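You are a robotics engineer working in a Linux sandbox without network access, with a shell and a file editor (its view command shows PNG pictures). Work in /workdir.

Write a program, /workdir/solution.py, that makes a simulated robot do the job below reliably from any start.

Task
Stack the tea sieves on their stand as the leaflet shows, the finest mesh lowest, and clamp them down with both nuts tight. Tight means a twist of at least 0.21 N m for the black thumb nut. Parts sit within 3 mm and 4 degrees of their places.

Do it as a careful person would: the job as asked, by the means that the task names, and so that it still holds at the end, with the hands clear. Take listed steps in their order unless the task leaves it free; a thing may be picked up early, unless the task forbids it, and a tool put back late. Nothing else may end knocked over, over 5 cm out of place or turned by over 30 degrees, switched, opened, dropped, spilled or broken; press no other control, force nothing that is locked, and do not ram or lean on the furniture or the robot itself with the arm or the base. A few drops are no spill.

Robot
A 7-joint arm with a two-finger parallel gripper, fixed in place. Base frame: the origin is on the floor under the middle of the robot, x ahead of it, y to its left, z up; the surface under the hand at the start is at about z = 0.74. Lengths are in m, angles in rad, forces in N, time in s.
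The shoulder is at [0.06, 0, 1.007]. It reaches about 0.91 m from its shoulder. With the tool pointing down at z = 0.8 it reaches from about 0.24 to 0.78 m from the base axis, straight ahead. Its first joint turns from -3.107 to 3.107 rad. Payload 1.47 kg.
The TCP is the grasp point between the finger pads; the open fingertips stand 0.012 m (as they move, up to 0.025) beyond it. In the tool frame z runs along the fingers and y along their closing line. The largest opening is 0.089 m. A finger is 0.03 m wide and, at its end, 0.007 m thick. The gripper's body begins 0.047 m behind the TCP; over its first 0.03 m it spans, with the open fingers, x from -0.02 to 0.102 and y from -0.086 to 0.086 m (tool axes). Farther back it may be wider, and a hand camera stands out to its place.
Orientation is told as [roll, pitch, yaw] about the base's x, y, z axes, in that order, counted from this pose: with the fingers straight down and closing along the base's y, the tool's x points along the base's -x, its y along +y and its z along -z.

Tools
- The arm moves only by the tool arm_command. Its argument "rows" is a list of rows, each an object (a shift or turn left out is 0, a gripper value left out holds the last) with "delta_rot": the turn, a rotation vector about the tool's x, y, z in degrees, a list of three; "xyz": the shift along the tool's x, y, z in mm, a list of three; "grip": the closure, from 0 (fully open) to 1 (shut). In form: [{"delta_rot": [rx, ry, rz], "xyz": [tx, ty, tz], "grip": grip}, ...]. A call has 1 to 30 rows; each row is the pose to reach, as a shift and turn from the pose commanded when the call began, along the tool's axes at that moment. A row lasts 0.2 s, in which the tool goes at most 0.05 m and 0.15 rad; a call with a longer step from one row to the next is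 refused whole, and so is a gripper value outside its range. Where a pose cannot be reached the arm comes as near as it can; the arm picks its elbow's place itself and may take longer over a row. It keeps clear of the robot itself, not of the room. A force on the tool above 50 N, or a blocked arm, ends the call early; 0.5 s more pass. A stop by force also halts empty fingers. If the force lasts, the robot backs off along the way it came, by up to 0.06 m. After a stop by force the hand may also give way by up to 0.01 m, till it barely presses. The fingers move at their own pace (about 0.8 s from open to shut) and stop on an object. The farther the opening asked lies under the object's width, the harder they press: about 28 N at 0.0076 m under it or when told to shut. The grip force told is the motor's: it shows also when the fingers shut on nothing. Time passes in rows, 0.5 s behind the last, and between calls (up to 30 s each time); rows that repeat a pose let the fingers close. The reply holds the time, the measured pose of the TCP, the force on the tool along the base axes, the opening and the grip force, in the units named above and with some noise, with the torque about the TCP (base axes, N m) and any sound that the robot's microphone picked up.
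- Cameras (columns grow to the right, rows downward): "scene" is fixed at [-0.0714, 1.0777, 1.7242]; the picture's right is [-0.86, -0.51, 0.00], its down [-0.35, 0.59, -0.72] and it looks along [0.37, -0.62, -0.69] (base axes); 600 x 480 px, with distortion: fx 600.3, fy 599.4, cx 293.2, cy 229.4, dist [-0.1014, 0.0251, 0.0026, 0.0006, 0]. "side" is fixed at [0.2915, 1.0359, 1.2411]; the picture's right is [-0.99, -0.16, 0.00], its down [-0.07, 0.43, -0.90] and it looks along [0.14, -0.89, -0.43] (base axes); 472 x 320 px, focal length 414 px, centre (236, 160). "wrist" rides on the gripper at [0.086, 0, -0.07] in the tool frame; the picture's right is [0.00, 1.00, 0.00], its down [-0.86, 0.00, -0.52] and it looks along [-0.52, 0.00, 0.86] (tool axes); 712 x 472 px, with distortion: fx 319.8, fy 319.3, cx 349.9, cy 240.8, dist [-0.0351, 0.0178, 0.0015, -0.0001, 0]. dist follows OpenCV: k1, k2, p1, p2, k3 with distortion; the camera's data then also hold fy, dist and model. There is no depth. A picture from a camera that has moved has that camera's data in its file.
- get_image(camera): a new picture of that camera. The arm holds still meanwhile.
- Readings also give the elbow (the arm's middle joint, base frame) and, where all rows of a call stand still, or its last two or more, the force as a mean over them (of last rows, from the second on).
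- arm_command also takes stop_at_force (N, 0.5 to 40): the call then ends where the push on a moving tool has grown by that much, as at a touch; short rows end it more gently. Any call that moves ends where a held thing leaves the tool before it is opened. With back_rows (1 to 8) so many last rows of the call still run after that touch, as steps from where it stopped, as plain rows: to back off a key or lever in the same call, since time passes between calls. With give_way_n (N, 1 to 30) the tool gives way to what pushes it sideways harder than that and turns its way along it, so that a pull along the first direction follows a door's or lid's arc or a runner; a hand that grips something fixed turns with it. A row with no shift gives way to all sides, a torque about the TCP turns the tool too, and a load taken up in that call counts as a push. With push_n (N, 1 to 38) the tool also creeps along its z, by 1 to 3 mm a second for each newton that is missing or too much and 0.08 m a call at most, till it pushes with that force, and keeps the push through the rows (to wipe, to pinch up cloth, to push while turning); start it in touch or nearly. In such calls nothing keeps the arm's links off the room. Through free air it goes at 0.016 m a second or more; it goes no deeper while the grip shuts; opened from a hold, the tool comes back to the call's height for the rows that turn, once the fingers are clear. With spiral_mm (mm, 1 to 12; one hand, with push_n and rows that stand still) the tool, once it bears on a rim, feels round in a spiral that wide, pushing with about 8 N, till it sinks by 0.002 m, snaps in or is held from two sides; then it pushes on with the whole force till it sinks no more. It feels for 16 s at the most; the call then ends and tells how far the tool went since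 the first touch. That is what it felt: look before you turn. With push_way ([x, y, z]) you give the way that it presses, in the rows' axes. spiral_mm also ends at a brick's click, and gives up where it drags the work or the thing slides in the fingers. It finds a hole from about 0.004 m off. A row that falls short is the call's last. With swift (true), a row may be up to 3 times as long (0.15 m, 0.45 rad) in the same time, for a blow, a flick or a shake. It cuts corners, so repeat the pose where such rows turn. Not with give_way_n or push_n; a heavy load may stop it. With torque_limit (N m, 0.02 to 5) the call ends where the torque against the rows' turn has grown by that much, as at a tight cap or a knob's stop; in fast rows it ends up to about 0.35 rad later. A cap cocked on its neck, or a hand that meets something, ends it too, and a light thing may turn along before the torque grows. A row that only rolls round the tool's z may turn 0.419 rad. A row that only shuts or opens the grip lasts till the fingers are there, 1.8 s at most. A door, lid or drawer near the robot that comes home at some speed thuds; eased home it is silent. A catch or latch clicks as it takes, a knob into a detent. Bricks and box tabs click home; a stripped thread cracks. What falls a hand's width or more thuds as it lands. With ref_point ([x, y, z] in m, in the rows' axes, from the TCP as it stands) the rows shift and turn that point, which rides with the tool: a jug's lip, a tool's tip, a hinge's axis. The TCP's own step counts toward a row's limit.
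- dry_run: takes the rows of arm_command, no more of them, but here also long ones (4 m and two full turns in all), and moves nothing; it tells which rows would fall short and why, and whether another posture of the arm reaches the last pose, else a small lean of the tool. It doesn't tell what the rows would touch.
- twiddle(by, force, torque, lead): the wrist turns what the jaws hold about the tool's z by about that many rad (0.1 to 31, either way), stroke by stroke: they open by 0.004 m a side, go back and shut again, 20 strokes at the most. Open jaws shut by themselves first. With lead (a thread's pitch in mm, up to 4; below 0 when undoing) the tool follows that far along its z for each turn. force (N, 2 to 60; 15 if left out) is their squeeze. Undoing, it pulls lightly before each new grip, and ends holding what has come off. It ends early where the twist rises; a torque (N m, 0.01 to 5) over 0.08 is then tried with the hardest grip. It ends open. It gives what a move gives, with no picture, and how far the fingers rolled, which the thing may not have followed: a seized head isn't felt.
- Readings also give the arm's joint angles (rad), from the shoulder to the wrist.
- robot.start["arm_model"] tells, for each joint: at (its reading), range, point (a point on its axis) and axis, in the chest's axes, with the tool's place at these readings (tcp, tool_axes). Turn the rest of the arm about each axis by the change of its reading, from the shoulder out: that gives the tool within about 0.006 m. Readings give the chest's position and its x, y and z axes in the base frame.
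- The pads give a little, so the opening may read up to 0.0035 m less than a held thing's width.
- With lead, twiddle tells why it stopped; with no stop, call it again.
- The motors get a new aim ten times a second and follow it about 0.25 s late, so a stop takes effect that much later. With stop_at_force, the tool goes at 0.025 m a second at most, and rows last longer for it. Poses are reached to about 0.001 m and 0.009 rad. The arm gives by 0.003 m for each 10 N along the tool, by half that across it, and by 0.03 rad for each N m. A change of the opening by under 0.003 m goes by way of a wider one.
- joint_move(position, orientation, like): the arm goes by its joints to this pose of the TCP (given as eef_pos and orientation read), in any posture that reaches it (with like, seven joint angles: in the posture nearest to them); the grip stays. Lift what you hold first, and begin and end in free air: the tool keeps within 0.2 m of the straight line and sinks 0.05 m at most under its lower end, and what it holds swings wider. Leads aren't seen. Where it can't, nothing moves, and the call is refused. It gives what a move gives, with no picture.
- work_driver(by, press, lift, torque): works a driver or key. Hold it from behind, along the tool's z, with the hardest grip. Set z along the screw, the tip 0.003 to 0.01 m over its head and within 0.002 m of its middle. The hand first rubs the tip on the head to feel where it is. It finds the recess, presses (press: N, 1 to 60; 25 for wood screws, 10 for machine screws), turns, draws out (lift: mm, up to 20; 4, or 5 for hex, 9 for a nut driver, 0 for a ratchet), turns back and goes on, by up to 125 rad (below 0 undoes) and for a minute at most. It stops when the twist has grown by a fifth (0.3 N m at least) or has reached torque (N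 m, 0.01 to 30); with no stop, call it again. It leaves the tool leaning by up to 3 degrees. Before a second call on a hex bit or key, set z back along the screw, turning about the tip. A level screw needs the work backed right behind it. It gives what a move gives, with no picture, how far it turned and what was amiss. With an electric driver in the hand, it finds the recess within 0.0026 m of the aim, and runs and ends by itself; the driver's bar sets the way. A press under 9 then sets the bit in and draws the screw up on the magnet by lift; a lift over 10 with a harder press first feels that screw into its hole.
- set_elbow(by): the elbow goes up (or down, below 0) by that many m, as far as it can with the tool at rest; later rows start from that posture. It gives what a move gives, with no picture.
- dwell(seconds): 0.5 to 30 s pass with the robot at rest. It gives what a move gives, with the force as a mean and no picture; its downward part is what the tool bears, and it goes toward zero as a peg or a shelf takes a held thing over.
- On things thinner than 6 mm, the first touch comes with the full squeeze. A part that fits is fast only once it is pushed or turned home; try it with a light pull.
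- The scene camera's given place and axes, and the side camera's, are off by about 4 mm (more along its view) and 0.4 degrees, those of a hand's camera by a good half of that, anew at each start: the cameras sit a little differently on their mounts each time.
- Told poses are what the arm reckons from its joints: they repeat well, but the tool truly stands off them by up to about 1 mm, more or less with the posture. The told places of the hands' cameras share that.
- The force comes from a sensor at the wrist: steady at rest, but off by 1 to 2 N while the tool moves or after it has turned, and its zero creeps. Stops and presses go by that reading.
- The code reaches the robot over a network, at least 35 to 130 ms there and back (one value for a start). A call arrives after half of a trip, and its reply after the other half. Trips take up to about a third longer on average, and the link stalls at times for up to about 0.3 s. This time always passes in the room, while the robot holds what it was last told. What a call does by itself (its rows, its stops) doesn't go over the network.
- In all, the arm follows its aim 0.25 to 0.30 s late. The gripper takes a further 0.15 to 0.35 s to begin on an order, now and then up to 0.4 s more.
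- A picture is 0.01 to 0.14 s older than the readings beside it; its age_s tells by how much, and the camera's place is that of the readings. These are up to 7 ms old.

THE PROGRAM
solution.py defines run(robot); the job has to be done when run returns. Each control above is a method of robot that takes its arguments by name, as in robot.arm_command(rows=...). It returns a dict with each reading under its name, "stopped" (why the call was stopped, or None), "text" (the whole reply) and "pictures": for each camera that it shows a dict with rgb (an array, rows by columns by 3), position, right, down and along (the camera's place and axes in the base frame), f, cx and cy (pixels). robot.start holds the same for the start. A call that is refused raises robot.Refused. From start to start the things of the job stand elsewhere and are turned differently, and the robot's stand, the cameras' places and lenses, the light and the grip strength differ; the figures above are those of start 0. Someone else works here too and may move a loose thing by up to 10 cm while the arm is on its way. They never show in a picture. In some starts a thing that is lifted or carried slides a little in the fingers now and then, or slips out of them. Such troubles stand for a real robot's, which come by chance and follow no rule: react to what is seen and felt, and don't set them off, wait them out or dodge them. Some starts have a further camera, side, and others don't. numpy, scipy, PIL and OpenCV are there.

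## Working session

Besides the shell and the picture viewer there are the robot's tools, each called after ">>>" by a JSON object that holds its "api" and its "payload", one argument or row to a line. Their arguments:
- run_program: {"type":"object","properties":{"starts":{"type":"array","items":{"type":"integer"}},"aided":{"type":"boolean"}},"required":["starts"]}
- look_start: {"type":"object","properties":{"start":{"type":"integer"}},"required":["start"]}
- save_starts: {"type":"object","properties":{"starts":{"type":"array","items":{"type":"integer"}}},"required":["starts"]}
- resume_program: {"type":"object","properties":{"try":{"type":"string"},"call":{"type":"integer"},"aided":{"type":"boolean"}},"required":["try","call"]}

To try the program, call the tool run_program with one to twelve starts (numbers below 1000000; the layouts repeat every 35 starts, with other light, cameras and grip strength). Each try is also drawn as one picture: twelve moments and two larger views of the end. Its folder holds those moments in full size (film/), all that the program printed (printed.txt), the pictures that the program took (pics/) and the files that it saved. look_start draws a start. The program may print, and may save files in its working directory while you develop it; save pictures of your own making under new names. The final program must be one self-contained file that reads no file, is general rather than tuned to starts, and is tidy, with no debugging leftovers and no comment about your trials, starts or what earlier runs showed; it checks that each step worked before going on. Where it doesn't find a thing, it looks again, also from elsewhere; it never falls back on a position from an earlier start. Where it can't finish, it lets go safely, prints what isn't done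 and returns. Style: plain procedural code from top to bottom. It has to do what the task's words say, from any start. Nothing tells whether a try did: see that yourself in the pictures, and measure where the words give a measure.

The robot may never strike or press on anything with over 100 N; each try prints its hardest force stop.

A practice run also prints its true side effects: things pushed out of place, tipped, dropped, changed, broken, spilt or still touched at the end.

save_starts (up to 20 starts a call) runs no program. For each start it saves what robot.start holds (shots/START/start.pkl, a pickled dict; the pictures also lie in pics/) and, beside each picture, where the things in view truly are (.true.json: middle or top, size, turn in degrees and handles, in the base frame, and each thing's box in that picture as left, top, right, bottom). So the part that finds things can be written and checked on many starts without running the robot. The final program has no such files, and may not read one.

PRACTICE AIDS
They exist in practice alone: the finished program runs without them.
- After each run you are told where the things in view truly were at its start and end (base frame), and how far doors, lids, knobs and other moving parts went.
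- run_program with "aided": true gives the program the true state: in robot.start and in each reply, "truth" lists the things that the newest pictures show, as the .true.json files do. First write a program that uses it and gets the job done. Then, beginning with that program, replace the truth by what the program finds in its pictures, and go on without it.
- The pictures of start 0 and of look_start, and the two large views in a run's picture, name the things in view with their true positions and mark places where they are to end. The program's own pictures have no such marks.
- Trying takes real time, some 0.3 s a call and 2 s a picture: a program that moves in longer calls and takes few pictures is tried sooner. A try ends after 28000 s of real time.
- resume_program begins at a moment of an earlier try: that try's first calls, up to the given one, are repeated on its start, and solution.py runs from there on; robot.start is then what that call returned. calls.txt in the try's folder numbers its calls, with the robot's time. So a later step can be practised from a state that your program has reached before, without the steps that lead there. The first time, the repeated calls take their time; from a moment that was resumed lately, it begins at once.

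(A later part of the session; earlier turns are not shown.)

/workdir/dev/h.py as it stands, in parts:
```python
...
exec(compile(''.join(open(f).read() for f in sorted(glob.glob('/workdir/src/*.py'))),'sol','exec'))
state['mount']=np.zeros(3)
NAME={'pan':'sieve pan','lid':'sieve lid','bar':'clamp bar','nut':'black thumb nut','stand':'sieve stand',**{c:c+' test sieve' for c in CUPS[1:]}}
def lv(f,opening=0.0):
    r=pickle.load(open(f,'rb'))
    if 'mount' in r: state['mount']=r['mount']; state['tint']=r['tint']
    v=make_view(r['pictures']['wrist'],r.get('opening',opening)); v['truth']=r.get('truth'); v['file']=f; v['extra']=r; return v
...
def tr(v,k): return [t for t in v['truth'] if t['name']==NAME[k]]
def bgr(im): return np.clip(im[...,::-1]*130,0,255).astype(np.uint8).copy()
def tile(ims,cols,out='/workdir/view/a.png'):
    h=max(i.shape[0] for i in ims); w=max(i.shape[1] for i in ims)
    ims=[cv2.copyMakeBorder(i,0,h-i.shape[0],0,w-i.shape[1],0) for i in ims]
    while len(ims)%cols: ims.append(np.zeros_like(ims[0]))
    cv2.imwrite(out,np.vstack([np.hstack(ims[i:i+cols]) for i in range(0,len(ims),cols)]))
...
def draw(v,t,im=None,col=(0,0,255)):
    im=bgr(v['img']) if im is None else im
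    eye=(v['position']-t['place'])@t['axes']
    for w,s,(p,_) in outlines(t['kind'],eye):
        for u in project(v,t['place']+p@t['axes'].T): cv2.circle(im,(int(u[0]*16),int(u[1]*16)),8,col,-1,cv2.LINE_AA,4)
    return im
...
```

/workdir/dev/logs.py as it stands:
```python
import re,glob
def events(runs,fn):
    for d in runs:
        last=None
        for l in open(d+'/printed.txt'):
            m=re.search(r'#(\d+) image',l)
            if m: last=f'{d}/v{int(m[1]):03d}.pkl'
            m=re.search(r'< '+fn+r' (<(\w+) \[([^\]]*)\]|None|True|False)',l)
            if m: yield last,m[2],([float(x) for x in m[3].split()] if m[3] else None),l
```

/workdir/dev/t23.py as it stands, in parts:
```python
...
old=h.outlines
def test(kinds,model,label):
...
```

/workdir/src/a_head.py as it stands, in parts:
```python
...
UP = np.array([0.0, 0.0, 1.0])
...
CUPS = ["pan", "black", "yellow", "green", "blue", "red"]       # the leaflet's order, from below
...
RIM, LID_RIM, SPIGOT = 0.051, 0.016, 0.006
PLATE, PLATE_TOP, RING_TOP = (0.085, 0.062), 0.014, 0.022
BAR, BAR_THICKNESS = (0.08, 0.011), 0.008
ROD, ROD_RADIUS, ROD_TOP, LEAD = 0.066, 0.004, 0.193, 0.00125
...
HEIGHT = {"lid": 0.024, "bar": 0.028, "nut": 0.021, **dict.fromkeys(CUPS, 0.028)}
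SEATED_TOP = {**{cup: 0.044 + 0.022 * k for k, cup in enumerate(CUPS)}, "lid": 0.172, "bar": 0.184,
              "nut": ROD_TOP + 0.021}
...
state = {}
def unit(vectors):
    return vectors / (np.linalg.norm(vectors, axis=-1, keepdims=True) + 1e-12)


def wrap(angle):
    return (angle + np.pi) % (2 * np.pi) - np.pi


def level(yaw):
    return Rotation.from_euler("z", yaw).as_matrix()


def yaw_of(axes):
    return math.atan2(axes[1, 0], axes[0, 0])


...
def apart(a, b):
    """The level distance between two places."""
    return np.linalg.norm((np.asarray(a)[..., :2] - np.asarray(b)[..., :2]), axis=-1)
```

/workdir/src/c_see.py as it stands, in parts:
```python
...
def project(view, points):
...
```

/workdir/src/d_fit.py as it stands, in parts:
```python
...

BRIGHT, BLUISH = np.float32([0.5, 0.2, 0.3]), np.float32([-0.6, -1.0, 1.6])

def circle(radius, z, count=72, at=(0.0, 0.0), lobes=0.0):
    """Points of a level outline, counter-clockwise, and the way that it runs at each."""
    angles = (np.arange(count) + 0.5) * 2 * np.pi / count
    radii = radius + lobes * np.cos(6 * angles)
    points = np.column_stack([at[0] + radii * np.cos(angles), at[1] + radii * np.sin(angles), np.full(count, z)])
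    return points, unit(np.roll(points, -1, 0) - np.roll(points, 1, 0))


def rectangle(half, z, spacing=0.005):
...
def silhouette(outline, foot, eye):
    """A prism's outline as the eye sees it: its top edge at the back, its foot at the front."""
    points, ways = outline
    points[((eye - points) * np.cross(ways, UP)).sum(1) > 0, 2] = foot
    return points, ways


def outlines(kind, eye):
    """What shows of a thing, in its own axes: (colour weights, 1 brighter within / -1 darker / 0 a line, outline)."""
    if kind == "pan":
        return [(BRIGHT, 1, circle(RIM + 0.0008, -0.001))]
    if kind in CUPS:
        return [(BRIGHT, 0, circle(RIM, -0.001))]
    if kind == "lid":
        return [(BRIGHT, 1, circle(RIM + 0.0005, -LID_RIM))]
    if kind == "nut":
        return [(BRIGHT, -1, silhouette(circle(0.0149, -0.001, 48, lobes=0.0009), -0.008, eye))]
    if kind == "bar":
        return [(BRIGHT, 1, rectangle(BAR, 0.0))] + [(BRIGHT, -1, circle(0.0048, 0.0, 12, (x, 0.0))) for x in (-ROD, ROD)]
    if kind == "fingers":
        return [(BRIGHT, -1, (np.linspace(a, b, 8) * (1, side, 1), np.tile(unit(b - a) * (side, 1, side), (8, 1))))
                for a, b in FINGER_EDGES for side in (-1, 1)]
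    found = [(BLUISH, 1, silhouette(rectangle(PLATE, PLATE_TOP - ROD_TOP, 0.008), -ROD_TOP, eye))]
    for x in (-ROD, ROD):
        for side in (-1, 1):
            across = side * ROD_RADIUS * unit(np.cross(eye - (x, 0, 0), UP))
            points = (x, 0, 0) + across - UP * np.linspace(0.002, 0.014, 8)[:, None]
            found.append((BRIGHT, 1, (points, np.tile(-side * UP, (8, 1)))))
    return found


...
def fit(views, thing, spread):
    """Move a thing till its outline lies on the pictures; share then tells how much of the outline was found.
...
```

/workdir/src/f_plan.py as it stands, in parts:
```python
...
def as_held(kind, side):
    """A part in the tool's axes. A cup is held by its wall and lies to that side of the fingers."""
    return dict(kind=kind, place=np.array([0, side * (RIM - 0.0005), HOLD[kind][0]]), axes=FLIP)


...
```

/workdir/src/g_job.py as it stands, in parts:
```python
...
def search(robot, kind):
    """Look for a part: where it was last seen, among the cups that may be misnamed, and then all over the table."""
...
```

```bash
cd /workdir; f=runs/017_start7/printed.txt; grep -E "^(RES|TRUTH)|heard" $f | cut -c1-220
```

```text
TRUTH [('sieve sta', [0.542, 0.023, 0.836], 172.0, 0), ('black thu', [0.608, 0.014, 0.935], -126.0, 0), ('black thu', [0.477, 0.032, 0.935], -113.0, 0)]
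RES 0.15 fingers rolled: 0.017 | strokes: 2 | stopped: the twist at the wrist rose to the torque asked for
RES 0.15 fingers rolled: 0.297 | strokes: 2 | stopped: the twist at the wrist rose to the torque asked for
TRUTH [('sieve sta', [0.542, 0.023, 0.836], 172.0, 0), ('black thu', [0.608, 0.014, 0.935], -129.0, 0), ('black thu', [0.477, 0.032, 0.935], -136.0, 0)]
RES 0.21 fingers rolled: 0.035 | strokes: 2 | stopped: the twist at the wrist rose to the torque asked for
RES 0.21 fingers rolled: 0.017 | strokes: 2 | stopped: the twist at the wrist rose to the torque asked for
TRUTH [('sieve sta', [0.542, 0.023, 0.836], 172.0, 0), ('black thu', [0.608, 0.014, 0.935], -136.0, 0), ('black thu', [0.477, 0.032, 0.935], -155.0, 0)]
RES 0.21 fingers rolled: 0.175 | strokes: 2 | stopped: the twist at the wrist rose to the torque asked for
RES 0.21 fingers rolled: 0.017 | strokes: 2 | stopped: the twist at the wrist rose to the torque asked for
TRUTH [('sieve sta', [0.542, 0.023, 0.836], 172.0, 0), ('black thu', [0.608, 0.014, 0.935], -158.0, 0), ('black thu', [0.477, 0.032, 0.935], -160.0, 0)]
RES 0.28 fingers rolled: 0.017 | strokes: 2 | stopped: the twist at the wrist rose to the torque asked for
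RES 0.28 fingers rolled: 0.017 | strokes: 2 | stopped: the twist at the wrist rose to the torque asked for
TRUTH [('sieve sta', [0.542, 0.023, 0.836], 172.0, 0), ('black thu', [0.608, 0.014, 0.935], -160.0, 0), ('black thu', [0.477, 0.032, 0.935], -168.0, 0)]
RES 0.28 fingers rolled: 0.017 | strokes: 2 | stopped: the twist at the wrist rose to the torque asked for
RES 0.28 fingers rolled: 0.017 | strokes: 2 | stopped: the twist at the wrist rose to the torque asked for
TRUTH [('sieve sta', [0.542, 0.023, 0.836], 172.0, 0), ('black thu', [0.608, 0.014, 0.935], -164.0, 0), ('black thu', [0.477, 0.032, 0.935], -172.0, 0)]
RES 0.35 fingers rolled: 0.017 | strokes: 2 | stopped: the twist at the wrist rose to the torque asked for
RES 0.35 fingers rolled: 0.017 | strokes: 2 | stopped: the twist at the wrist rose to the torque asked for
TRUTH [('sieve sta', [0.542, 0.023, 0.836], 172.0, 0), ('black thu', [0.608, 0.014, 0.935], -166.0, 0), ('black thu', [0.477, 0.032, 0.935], -179.0, 0)]
RES 0.35 fingers rolled: 0.017 | strokes: 2 | stopped: the twist at the wrist rose to the torque asked for
RES 0.35 fingers rolled: 0.017 | strokes: 2 | stopped: the twist at the wrist rose to the torque asked for
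TRUTH [('sieve sta', [0.542, 0.023, 0.836], 172.0, 0), ('black thu', [0.608, 0.014, 0.935], -168.0, 0), ('black thu', [0.477, 0.032, 0.935], 168.0, 0)]
RES 0.45 fingers rolled: 0.017 | strokes: 2 | stopped: the twist at the wrist rose to the torque asked for
RES 0.45 fingers rolled: 0.017 | strokes: 2 | stopped: the twist at the wrist rose to the torque asked for
TRUTH [('sieve sta', [0.542, 0.023, 0.836], 172.0, 0), ('black thu', [0.608, 0.014, 0.935], -174.0, 0), ('black thu', [0.477, 0.032, 0.935], 158.0, 0)]
RES 0.6 fingers rolled: 0.105 | strokes: 2 | stopped: the twist at the wrist rose to the torque asked for
RES 0.6 fingers rolled: 0.017 | strokes: 2 | stopped: the twist at the wrist rose to the torque asked for
TRUTH [('sieve sta', [0.542, 0.023, 0.836], 172.0, 0), ('black thu', [0.608, 0.014, 0.935], 164.0, 0), ('black thu', [0.477, 0.032, 0.935], 141.0, 0)]
RES 0.8 fingers rolled: 0.279 | strokes: 2 | stopped: the twist at the wrist rose to the torque asked for
RES 0.8 fingers rolled: 0.367 | strokes: 2 | stopped: the twist at the wrist rose to the torque asked for
TRUTH [('sieve sta', [0.542, 0.023, 0.836], 172.0, 0), ('black thu', [0.608, 0.014, 0.935], 143.0, 0), ('black thu', [0.477, 0.032, 0.935], 119.0, 0)]
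RES 1.0 fingers rolled: 6.283 | strokes: 4
RES 1.0 fingers rolled: 6.283 | strokes: 4
TRUTH [('sieve sta', [0.542, 0.023, 0.836], 172.0, 0), ('black thu', [0.608, 0.014, 0.935], 134.0, 0), ('black thu', [0.477, 0.032, 0.935], 102.0, 0)]
```

```bash
cd /workdir/dev; cat > t24.py <<'E'
from h import *
import re
ims=[]
for s in (0,1,7,12):
  L=open(f'../runs/015_start{s}/printed.txt').read().split('\n')
  g=[i for i,l in enumerate(L) if l.startswith('> gauge_stand')]
  for i in g[1:3]:
        ns=[int(m[1]) for x in L[i:i+9] if (m:=re.search(r'#(\d+) image',x))][:2]
        for n in ns:
            v=lv(f'../runs/015_start{s}/v{n:03d}.pkl'); t=tr(v,'stand')[0]; ax=level(np.radians(t['yaw']))[:,0]
            for r in (-1,1):
                c=np.array([*t['centre'][:2],0.933])+r*ROD*ax
                u=project(v,c[None])[0].astype(int); R=36
                im=cv2.copyMakeBorder(bgr(v['img']*0.8),R,R,R,R,0)[u[1]:u[1]+2*R,u[0]:u[0]+2*R]
                ims.append(cv2.resize(im,(170,170),interpolation=cv2.INTER_CUBIC))
tile(ims,8)
E
python t24.py
```

```text
(no output)
```

View /workdir/view/a.png

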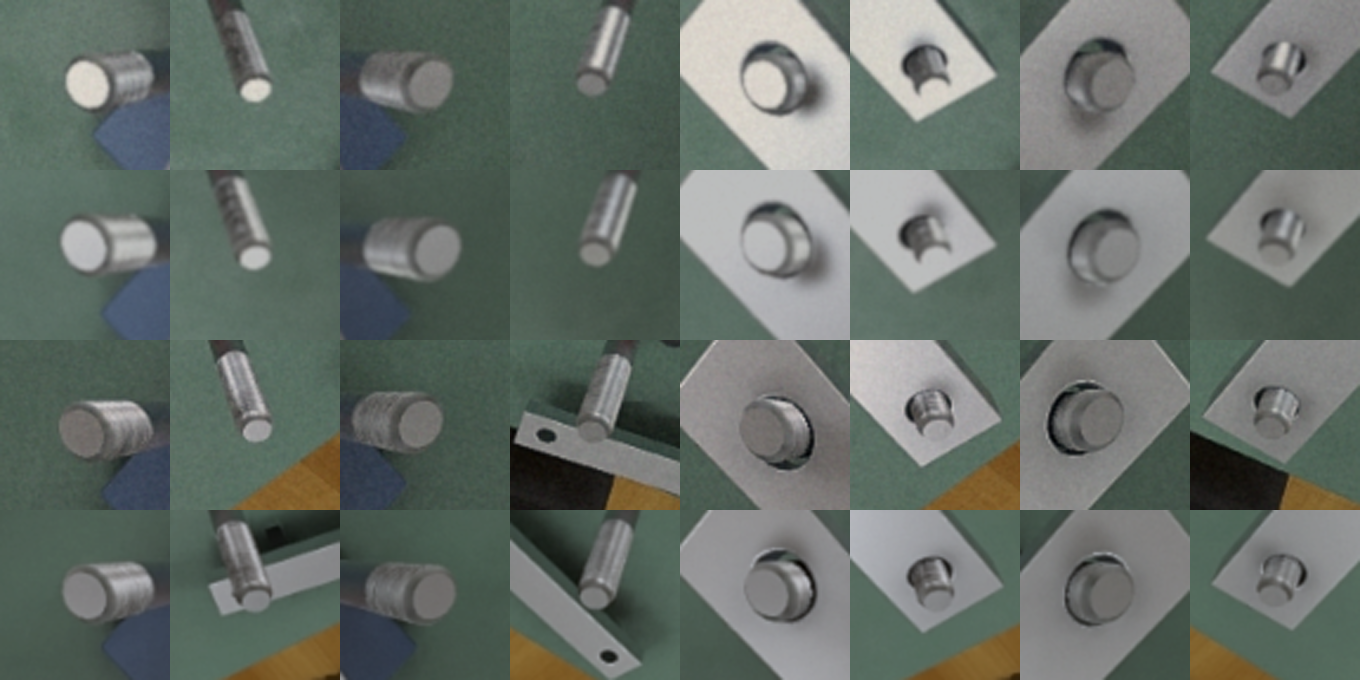

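```bash
cd /workdir; python - <<'E'
s=open('src/d_fit.py').read()
s=s.replace('''BRIGHT, BLUISH = np.float32([0.5, 0.2, 0.3]), np.float32([-0.6, -1.0, 1.6])''','''BRIGHT, BLUISH, UNGREEN = np.float32([[0.5, 0.2, 0.3], [-0.6, -1.0, 1.6], [1.6, -2.4, 1.0]])''')
s=s.replace('''def outlines(kind, eye):''','''def past_stack(outline, eye):
    """The part of an outline on the stand that the stack doesn't hide."""
    points, ways = outline
    rays = points[:, None] + (eye - points)[:, None] * np.linspace(0, 1, 60)[:, None]
    hidden = ((apart(rays, np.zeros(2)) < RIM + 0.003) & (rays[..., 2] < state["stack"] - ROD_TOP - 0.008)).any(1)
    return points[~hidden], ways[~hidden]


def outlines(kind, eye):''')
s=s.replace('''circle(RIM + 0.0008, -0.001)''','''circle(RIM + 0.0004, 0.0)''').replace('''circle(RIM, -0.001))]''','''circle(RIM - 0.0002, 0.0))]''')
s=s.replace('''circle(RIM + 0.0005, -LID_RIM))]''','''silhouette(circle(RIM + 0.0005, -LID_RIM), -LID_RIM - 0.002, eye))]''')
s=s.replace('''    found = [(BLUISH, 1, silhouette(rectangle(PLATE, PLATE_TOP - ROD_TOP, 0.008), -ROD_TOP, eye))]
    for x in (-ROD, ROD):
        for side in (-1, 1):
            across = side * ROD_RADIUS * unit(np.cross(eye - (x, 0, 0), UP))
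            points = (x, 0, 0) + across - UP * np.linspace(0.002, 0.014, 8)[:, None]
            found.append((BRIGHT, 1, (points, np.tile(-side * UP, (8, 1)))))
    return found
''','''    found = [(BLUISH, 1, past_stack(silhouette(rectangle(PLATE, PLATE_TOP - ROD_TOP, 0.008), -ROD_TOP, eye), eye))]
    if "bar" in state["done"]:
        found.append((UNGREEN, 1, past_stack(rectangle(BAR, SEATED_TOP["bar"] - ROD_TOP), eye)))
    for rod in {-1, 1} - set(state["nuts"]):
        top = np.array([rod * ROD, 0, 0])
        found.append((BRIGHT, 1, circle(ROD_RADIUS - 0.0009, 0.0, 16, top)))
        for side in (-1, 1) if "bar" not in state["done"] else ():
            points = top + side * ROD_RADIUS * unit(np.cross(eye - top, UP)) - UP * np.linspace(0.002, 0.014, 8)[:, None]
            found.append((UNGREEN, 1, (points, np.tile(-side * UP, (8, 1)))))
    return [entry for entry in found if len(entry[2][0])]
''')
open('src/d_fit.py','w').write(s)
s=open('src/a_head.py').read()
s=s.replace('"bar": 0.184','"bar": 0.185')
open('src/a_head.py','w').write(s)
s=open('src/f_plan.py').read()
s=s.replace('side * (RIM - 0.0005)','side * (RIM - 0.0016)')
open('src/f_plan.py','w').write(s)
E
cd dev; sed -i "s/^state\['mount'\]=np.zeros(3)$/state.update(mount=np.zeros(3),done=[],nuts={},stack=RING_TOP,parts=[])/" h.py; cat > t25.py <<'E'
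from h import *
import re
ims=[]
for s in (0,1,7,12):
  L=open(f'../runs/015_start{s}/printed.txt').read().split('\n')
  g=[i for i,l in enumerate(L) if l.startswith('> gauge_stand')]
  for j,i in enumerate(g):
        ns=[int(m[1]) for x in L[i:i+9] if (m:=re.search(r'#(\d+) image',x))][:2]
        vs=[lv(f'../runs/015_start{s}/v{n:03d}.pkl') for n in ns]
        state.update(stack=[RING_TOP,0.172,0.172,0.172][j],done=['bar']*(j>1),nuts={-1:0} if j==3 else {})
        st=vs[0]['extra']['stand']; t=tr(vs[0],'stand')[0]; out=[]
        for d in ((0,0,0),(0.002,-0.002,0),(-0.003,0.001,0)):
            r=fit(vs, fit(vs, dict(st,place=st['place']+d), (0.004, 0.004, 0, 0, 0, 0.03)), (0.001, 0.001, 0.001, 0.004, 0.004, 0.005))
            out.append(f"{np.round((r['place']-[*t['centre'][:2],.933])*1000,1)} {np.degrees(wrap(2*(yaw_of(r['axes'])-np.radians(t['yaw'])))/2):.1f} sh={r['share']:.2f}")
        print(s,j,*out,sep=' | ')
        if s==7: ims.append(draw(vs[0],r))
tile(ims,2)
E
python t25.py; cat > t26.py <<'E'
from t23 import *
for k in (CUPS[1:],['pan'],['lid']): test(k,lambda eye:old(k[0],eye),k[0])
E
python t26.py
```

```text
0 | 0 | [-0.3  0.5  0.2] -0.3 sh=0.74 | [-0.3  0.5  0.2] -0.3 sh=0.75 | [-0.3  0.5  0.2] -0.3 sh=0.74
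0 | 1 | [-0.4  0.4  0.6] -0.4 sh=0.85 | [-0.4  0.4  0.6] -0.4 sh=0.85 | [-0.4  0.4  0.6] -0.4 sh=0.85
0 | 2 | [-0.3  1.1  0.2] -0.3 sh=0.50 | [-0.3  1.1  0.2] -0.3 sh=0.50 | [-0.3  1.1  0.2] -0.3 sh=0.50
0 | 3 | [-0.1  0.9  0.2] -0.6 sh=0.45 | [-0.1  0.9  0.2] -0.6 sh=0.45 | [-0.1  0.9  0.2] -0.6 sh=0.45
1 | 0 | [-0.9  1.   0.1] -0.4 sh=0.88 | [-0.9  1.   0.1] -0.4 sh=0.88 | [-0.9  1.   0.1] -0.4 sh=0.88
1 | 1 | [-1.   0.7  0.7] -0.4 sh=0.91 | [-1.   0.7  0.7] -0.4 sh=0.90 | [-1.   0.7  0.7] -0.4 sh=0.90
1 | 2 | [-1.5  0.9  0.3] -0.6 sh=0.50 | [-1.5  0.9  0.3] -0.6 sh=0.50 | [-1.5  0.9  0.3] -0.6 sh=0.50
1 | 3 | [-2.   1.3 -0.4] 0.2 sh=0.42 | [-2.   1.3 -0.4] 0.2 sh=0.42 | [-2.   1.3 -0.4] 0.2 sh=0.42
7 | 0 | [ 0.1  0.8 -0.1] 0.0 sh=0.76 | [ 0.1  0.8 -0.1] 0.0 sh=0.76 | [ 0.1  0.8 -0.1] 0.0 sh=0.77
7 | 1 | [-0.2  0.8  0.7] 0.1 sh=0.80 | [-0.2  0.8  0.7] 0.1 sh=0.80 | [-0.2  0.8  0.7] 0.1 sh=0.80
7 | 2 | [-0.2  1.2  0.2] 0.2 sh=0.55 | [-0.2  1.2  0.2] 0.2 sh=0.55 | [-0.2  1.2  0.2] 0.2 sh=0.55
7 | 3 | [-0.4  1.  -0.2] 0.4 sh=0.48 | [-0.4  1.  -0.2] 0.4 sh=0.48 | [-0.4  1.  -0.2] 0.4 sh=0.48
12 | 0 | [0.4 0.1 0.2] -0.4 sh=0.87 | [0.4 0.1 0.2] -0.4 sh=0.87 | [0.4 0.1 0.2] -0.4 sh=0.87
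12 | 1 | [0.4 0.1 1.1] -0.3 sh=0.88 | [0.4 0.1 1.1] -0.3 sh=0.88 | [0.4 0.1 1.1] -0.3 sh=0.88
12 | 2 | [ 0.7 -0.2  0.2] -0.3 sh=0.58 | [ 0.7 -0.2  0.2] -0.3 sh=0.58 | [ 0.7 -0.2  0.2] -0.3 sh=0.58
12 | 3 | [ 0.8 -0.5  0.5] -0.2 sh=0.41 | [ 0.8 -0.5  0.4] -0.2 sh=0.42 | [ 0.8 -0.5  0.4] -0.2 sh=0.41
black
    in_hand 40 [ 0.05 -0.02 -0.14 -0.01 -0.14  0.96] [0.57 0.39 0.51 0.31 0.33 0.05]
    on_stack 20 [ 0.05  0.16  0.28  0.52 -0.47  0.95] [0.57 0.36 0.72 0.86 0.65 0.05]
    recognise 21 [ 0.41  0.19 -0.    0.01 -0.01  0.96] [0.43 0.57 0.   0.14 0.11 0.05]
pan
    in_hand 15 [-0.42  0.22 -0.37 -0.04 -0.01  0.85] [0.36 0.39 0.6  0.51 0.43 0.08]
    on_stack 4 [-0.48 -0.25 -0.35  0.08 -0.63  0.93] [0.15 0.51 1.01 1.82 0.69 0.05]
    recognise 5 [ 0.41  0.34  0.   -0.04 -0.04  0.87] [0.93 0.43 0.   0.05 0.08 0.14]
lid
    in_hand 10 [-0.11  0.12 -0.48  0.32  0.19  0.93] [0.52 0.45 0.33 0.58 0.27 0.04]
    on_stack 8 [ 0.61  0.87 -0.26  1.79  1.32  0.86] [0.9  0.95 0.3  1.15 1.18 0.05]
    recognise 6 [ 0.15  0.2   0.    0.04 -0.02  0.99] [0.28 0.2  0.   0.1  0.15 0.02]
```

```bash
cd /workdir; python - <<'E'
s=open('src/d_fit.py').read()
s=s.replace('''    if "bar" in state["done"]:
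        found.append((UNGREEN, 1, past_stack(rectangle(BAR, SEATED_TOP["bar"] - ROD_TOP), eye)))
''','')
open('src/d_fit.py','w').write(s)
E
cd dev; python t25.py | cut -c1-110; cat > t26.py <<'E'
from t23 import *
for foot in (-0.008,-0.010,-0.012):
  test(['lid'],lambda eye:old('lid',eye)+[(BRIGHT,-1,silhouette(circle(0.0098,-0.001,36),foot,eye))],f'knob {foot}')
ims=[]
for fn,k,v,c,p in data:
    if k=='lid' and fn!='in_hand' and len(ims)<8:
        u=project(v,c[None])[0].astype(int); R=40
        im=bgr(v['img'])[u[1]-R:u[1]+R,u[0]-R:u[0]+R]; ims.append(cv2.resize(im,(240,240),interpolation=cv2.INTER_CUBIC))
tile(ims,4)
E
python t26.py
```

```text
0 | 0 | [-0.3  0.5  0.2] -0.3 sh=0.74 | [-0.3  0.5  0.2] -0.3 sh=0.75 | [-0.3  0.5  0.2] -0.3 sh=0.74
0 | 1 | [-0.4  0.4  0.6] -0.4 sh=0.85 | [-0.4  0.4  0.6] -0.4 sh=0.85 | [-0.4  0.4  0.6] -0.4 sh=0.85
0 | 2 | [-0.3  0.2  1. ] -0.6 sh=0.63 | [-0.3  0.2  1. ] -0.6 sh=0.63 | [-0.3  0.2  1. ] -0.6 sh=0.63
0 | 3 | [-0.8  0.2 -0.2] -0.8 sh=0.77 | [-0.8  0.2 -0.2] -0.8 sh=0.77 | [-0.8  0.2 -0.2] -0.8 sh=0.77
1 | 0 | [-0.9  1.   0.1] -0.4 sh=0.88 | [-0.9  1.   0.1] -0.4 sh=0.88 | [-0.9  1.   0.1] -0.4 sh=0.88
1 | 1 | [-1.   0.7  0.7] -0.4 sh=0.91 | [-1.   0.7  0.7] -0.4 sh=0.90 | [-1.   0.7  0.7] -0.4 sh=0.90
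1 | 2 | [-0.8  0.8  0.9] -0.5 sh=0.58 | [-0.8  0.9  0.9] -0.4 sh=0.59 | [-0.7  1.   0.9] -0.1 sh=0.57
1 | 3 | [-1.3  0.5 -0.1] 0.2 sh=0.74 | [-1.3  0.5 -0.1] 0.2 sh=0.74 | [-1.3  0.5 -0.1] 0.2 sh=0.74
7 | 0 | [ 0.1  0.8 -0.1] 0.0 sh=0.76 | [ 0.1  0.8 -0.1] 0.0 sh=0.76 | [ 0.1  0.8 -0.1] 0.0 sh=0.77
7 | 1 | [-0.2  0.8  0.7] 0.1 sh=0.80 | [-0.2  0.8  0.7] 0.1 sh=0.80 | [-0.2  0.8  0.7] 0.1 sh=0.80
7 | 2 | [-0.3  0.9  1.1] 0.4 sh=0.48 | [0.3 3.5 0.9] -2.0 sh=0.32 | [-0.6  1.7  0.7] 1.3 sh=0.43
7 | 3 | [-0.5  1.2  0.7] 0.4 sh=0.50 | [1.3 3.  0.3] -2.2 sh=0.26 | [-2.6 -0.8  1.9] 2.6 sh=0.42
12 | 0 | [0.4 0.1 0.2] -0.4 sh=0.87 | [0.4 0.1 0.2] -0.4 sh=0.87 | [0.4 0.1 0.2] -0.4 sh=0.87
12 | 1 | [0.4 0.1 1.1] -0.3 sh=0.88 | [0.4 0.1 1.1] -0.3 sh=0.88 | [0.4 0.1 1.1] -0.3 sh=0.88
12 | 2 | [0.2 0.1 1.3] -0.4 sh=0.58 | [0.2 0.2 1.3] -0.6 sh=0.58 | [0.2 0.1 1.3] -0.4 sh=0.58
12 | 3 | [-0.2  0.2  0. ] -0.5 sh=0.62 | [-0.2  0.1  0.1] -0.5 sh=0.62 | [-0.2  0.2  0. ] -0.5 sh=0.62
knob -0.008
    in_hand 10 [-0.11  0.12 -0.48  0.32  0.19  0.93] [0.52 0.45 0.33 0.58 0.27 0.04]
    on_stack 8 [ 0.83  0.03 -0.25  2.33 -0.07  0.83] [0.55 0.68 0.65 1.47 0.4  0.03]
    recognise 6 [ 0.18  0.15  0.    0.04 -0.02  0.93] [0.28 0.2  0.   0.1  0.15 0.02]
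knob -0.01
    in_hand 10 [-0.11  0.12 -0.48  0.32  0.19  0.93] [0.52 0.45 0.33 0.58 0.27 0.04]
    on_stack 8 [ 0.08  0.01 -0.42  1.22 -0.07  0.81] [0.53 0.69 0.51 1.19 0.34 0.03]
    recognise 6 [ 0.14  0.13  0.    0.04 -0.02  1.  ] [0.29 0.2  0.   0.1  0.15 0.01]
knob -0.012
    in_hand 10 [-0.11  0.12 -0.48  0.32  0.19  0.93] [0.52 0.45 0.33 0.58 0.27 0.04]
    on_stack 8 [-0.46  0.04 -0.6   0.59 -0.03  0.8 ] [0.46 0.71 0.37 1.18 0.27 0.07]
    recognise 6 [-0.05  0.11  0.    0.04 -0.02  1.  ] [0.29 0.22 0.   0.1  0.15 0.  ]
```

View /workdir/view/a.png

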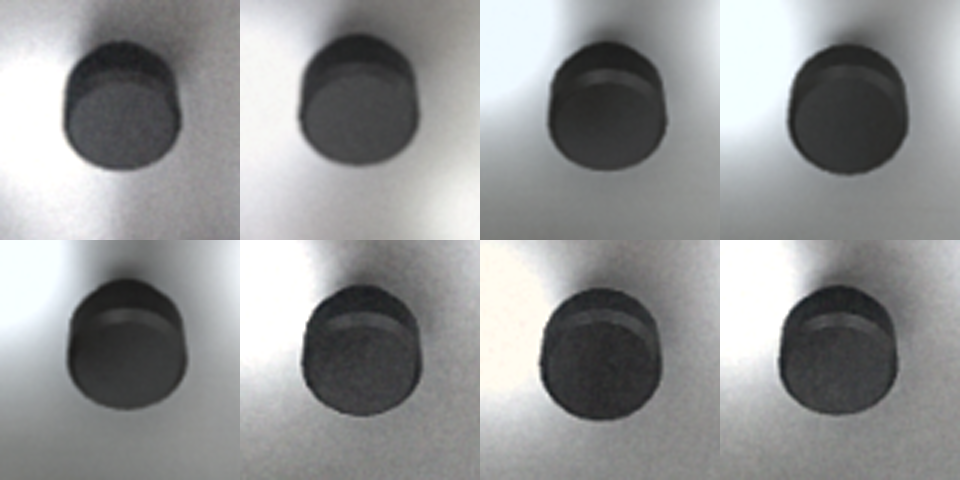

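```bash
cd /workdir; python - <<'E'
s=open('src/d_fit.py').read()
s=s.replace('''-LID_RIM - 0.002, eye))]''','''-LID_RIM - 0.002, eye)),
                (BRIGHT, -1, silhouette(circle(0.0098, -0.001, 36), -0.011, eye))]''')
s=s.replace('''    for rod in {-1, 1} - set(state["nuts"]):''','''    if "bar" in state["done"]:
        points, ways = rectangle(BAR, SEATED_TOP["bar"] - ROD_TOP, 0.003)
        ends = np.abs(points[:, 0]) > RIM + 0.005
        found.append((UNGREEN, 1, (points[ends], ways[ends])))
    for rod in {-1, 1} - set(state["nuts"]):''')
open('src/d_fit.py','w').write(s)
E
cd dev; python t25.py | cut -c1-110 | grep -E "\| [23] \|"; cat > t27.py <<'E'
from h import *
from logs import *
ims=[]
for fn in ('in_hand','on_stack'):
  for f,k,p,l in events(['../runs/015_start0','../runs/015_start12'],fn):
    if k is None: continue
    v=lv(f); st=v['extra']['stand']; t=tr(v,'stand')
    order=CUPS+['lid','bar','nut']; i=order.index(k)+(fn=='on_stack')
    state.update(stack=RING_TOP if i==0 else SEATED_TOP[order[min(i-1,6)]],done=order[:i],nuts={})
    r=fit([v],st,(0.004,0.004,0,0,0,0.03)); w=fit([v],dict(st,place=st['place']+(0.02,0.03,0)),(0.004,0.004,0,0,0,0.03))
    far=apart(v['tool'][0],st['place'])>0.1
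    if k=='pan' and fn=='in_hand' and not far: continue
    print(f[-17:],fn,k,'beside' if far else 'over',np.round((r['place'][:2]-t[0]['centre'][:2])*1000,1) if t else None,f"{r['share']:.2f} wrong {w['share']:.2f}")
    if far and '_start0' in f and k in('pan','green','lid','nut'): ims.append(draw(v,r))
tile(ims[:4],2)
E
python t27.py | sort -k4,4 -k2,2 -s | paste - - 
```

```text
0 | 2 | [-0.4  1.1  0.3] -0.3 sh=0.60 | [-0.4  1.1  0.3] -0.3 sh=0.60 | [-0.4  1.1  0.3] -0.3 sh=0.61
0 | 3 | [-0.2  0.8  0.6] -0.5 sh=0.48 | [-0.2  0.8  0.6] -0.5 sh=0.48 | [-0.2  0.8  0.6] -0.5 sh=0.48
1 | 2 | [-1.5  1.   0.4] -0.6 sh=0.67 | [-1.5  1.   0.4] -0.6 sh=0.67 | [-1.5  1.   0.4] -0.6 sh=0.67
1 | 3 | [-2.   0.8  0.7] 0.1 sh=0.50 | [-2.   0.7  0.8] 0.1 sh=0.50 | [-2.   0.8  0.7] 0.1 sh=0.50
7 | 2 | [-0.3  1.1  0.5] 0.3 sh=0.65 | [-0.3  1.1  0.5] 0.3 sh=0.65 | [-0.3  1.1  0.5] 0.3 sh=0.65
7 | 3 | [0.1 1.1 0.4] 0.5 sh=0.52 | [0.1 1.1 0.4] 0.5 sh=0.52 | [0.  1.1 0.4] 0.5 sh=0.52
12 | 2 | [ 0.6 -0.1  0.5] -0.3 sh=0.68 | [ 0.6 -0.1  0.5] -0.3 sh=0.68 | [ 0.6 -0.1  0.5] -0.3 sh=0.68
12 | 3 | [0.6 0.  1.1] -0.3 sh=0.54 | [0.6 0.  1.1] -0.3 sh=0.54 | [0.6 0.  1.1] -0.3 sh=0.54
5_start0/v058.pkl in_hand pan beside [ 1.4 -1. ] 0.41 wrong 0.39	5_start0/v090.pkl in_hand black beside [ 0.4 -1.9] 0.31 wrong 0.05
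5_start0/v106.pkl in_hand yellow beside [ 1.6 -1.4] 0.38 wrong 0.24	5_start0/v122.pkl in_hand green beside [ 0.8 -1.5] 0.41 wrong 0.06
5_start0/v138.pkl in_hand blue beside [ 0.4 -2.3] 0.35 wrong 0.15	5_start0/v154.pkl in_hand red beside [ 1.9 -0.3] 0.41 wrong 0.33
5_start0/v170.pkl in_hand lid beside [ 1.7 -0.5] 1.00 wrong 0.56	5_start0/v259.pkl in_hand bar beside [ 1.1 -1.6] 0.97 wrong 0.42
5_start0/v335.pkl in_hand nut beside [ 2.1 -0.9] 1.00 wrong 0.00	_start12/v030.pkl in_hand pan beside [0.2 1.6] 0.39 wrong 0.11
_start12/v058.pkl in_hand black beside [-0.2  0.1] 0.18 wrong 0.00	_start12/v074.pkl in_hand yellow beside [-0.5  1.8] 0.34 wrong 0.11
_start12/v090.pkl in_hand green beside [0.  0.2] 0.18 wrong 0.00	_start12/v106.pkl in_hand blue beside [-0.1  1.4] 0.48 wrong 0.15
_start12/v122.pkl in_hand red beside [0.2 0.2] 0.15 wrong 0.03	_start12/v164.pkl in_hand lid beside [ 0.2 -2.2] 0.74 wrong 0.00
_start12/v248.pkl in_hand bar beside [0.  1.8] 1.00 wrong 0.03	_start12/v318.pkl in_hand nut beside [0.3 0.2] 0.00 wrong 0.00
_start12/v438.pkl in_hand nut beside [0.3 0.2] 0.00 wrong 0.00	5_start0/v092.pkl in_hand black over [-0.7 -0.8] 0.75 wrong 0.05
5_start0/v108.pkl in_hand yellow over [-0.6 -0.2] 0.92 wrong 0.03	5_start0/v124.pkl in_hand green over [-1.1 -1. ] 0.93 wrong 0.10
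5_start0/v140.pkl in_hand blue over [-0.7 -0.7] 0.84 wrong 0.11	5_start0/v156.pkl in_hand red over [-0.4  0.2] 0.95 wrong 0.04
5_start0/v172.pkl in_hand lid over [-0.1  0.8] 0.80 wrong 0.00	5_start0/v261.pkl in_hand bar over [-0.6 -1.1] 0.51 wrong 0.14
_start12/v060.pkl in_hand black over [ 0.4 -0.2] 0.75 wrong 0.05	_start12/v076.pkl in_hand yellow over [0.2 0. ] 0.92 wrong 0.03
_start12/v092.pkl in_hand green over [ 0.3 -0.2] 0.92 wrong 0.13	_start12/v108.pkl in_hand blue over [0.4 0. ] 0.84 wrong 0.02
_start12/v124.pkl in_hand red over [ 0.4 -0.4] 0.96 wrong 0.27	_start12/v166.pkl in_hand lid over [ 0.2 -0.3] 0.77 wrong 0.02
_start12/v180.pkl in_hand lid over [-0. -0.] 0.77 wrong 0.03	_start12/v250.pkl in_hand bar over [ 0.4 -0.2] 0.60 wrong 0.00
5_start0/v081.pkl on_stack pan over [-0.3 -0. ] 0.91 wrong 0.00	5_start0/v097.pkl on_stack black over [-0.7 -1. ] 0.92 wrong 0.09
5_start0/v113.pkl on_stack yellow over [-0.4  0.1] 0.95 wrong 0.04	5_start0/v129.pkl on_stack green over [-0.7 -0.8] 0.89 wrong 0.22
5_start0/v145.pkl on_stack blue over [-0.9 -0.8] 0.96 wrong 0.11	5_start0/v161.pkl on_stack red over [ 0. -0.] 0.93 wrong 0.12
5_start0/v177.pkl on_stack lid over [-0.3  0.6] 0.86 wrong 0.13	5_start0/v266.pkl on_stack bar over [-0.9 -0.5] 0.69 wrong 0.07
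_start12/v049.pkl on_stack pan over [ 0.1 -0.1] 0.87 wrong 0.09	_start12/v065.pkl on_stack black over [ 0.3 -0.3] 0.92 wrong 0.16
_start12/v081.pkl on_stack yellow over [0.2 0.1] 0.92 wrong 0.03	_start12/v097.pkl on_stack green over [ 0.4 -0.3] 0.80 wrong 0.19
_start12/v113.pkl on_stack blue over [-0.1  0.3] 0.88 wrong 0.04	_start12/v129.pkl on_stack red over [ 0.2 -0.2] 0.84 wrong 0.25
_start12/v171.pkl on_stack lid over [ 0.  -0.2] 0.82 wrong 0.02	_start12/v175.pkl on_stack lid over [ 0.3 -0.1] 0.69 wrong 0.00
_start12/v185.pkl on_stack lid over [ 0.  -0.4] 0.95 wrong 0.00	_start12/v255.pkl on_stack bar over [ 0.5 -0.2] 0.88 wrong 0.04
```

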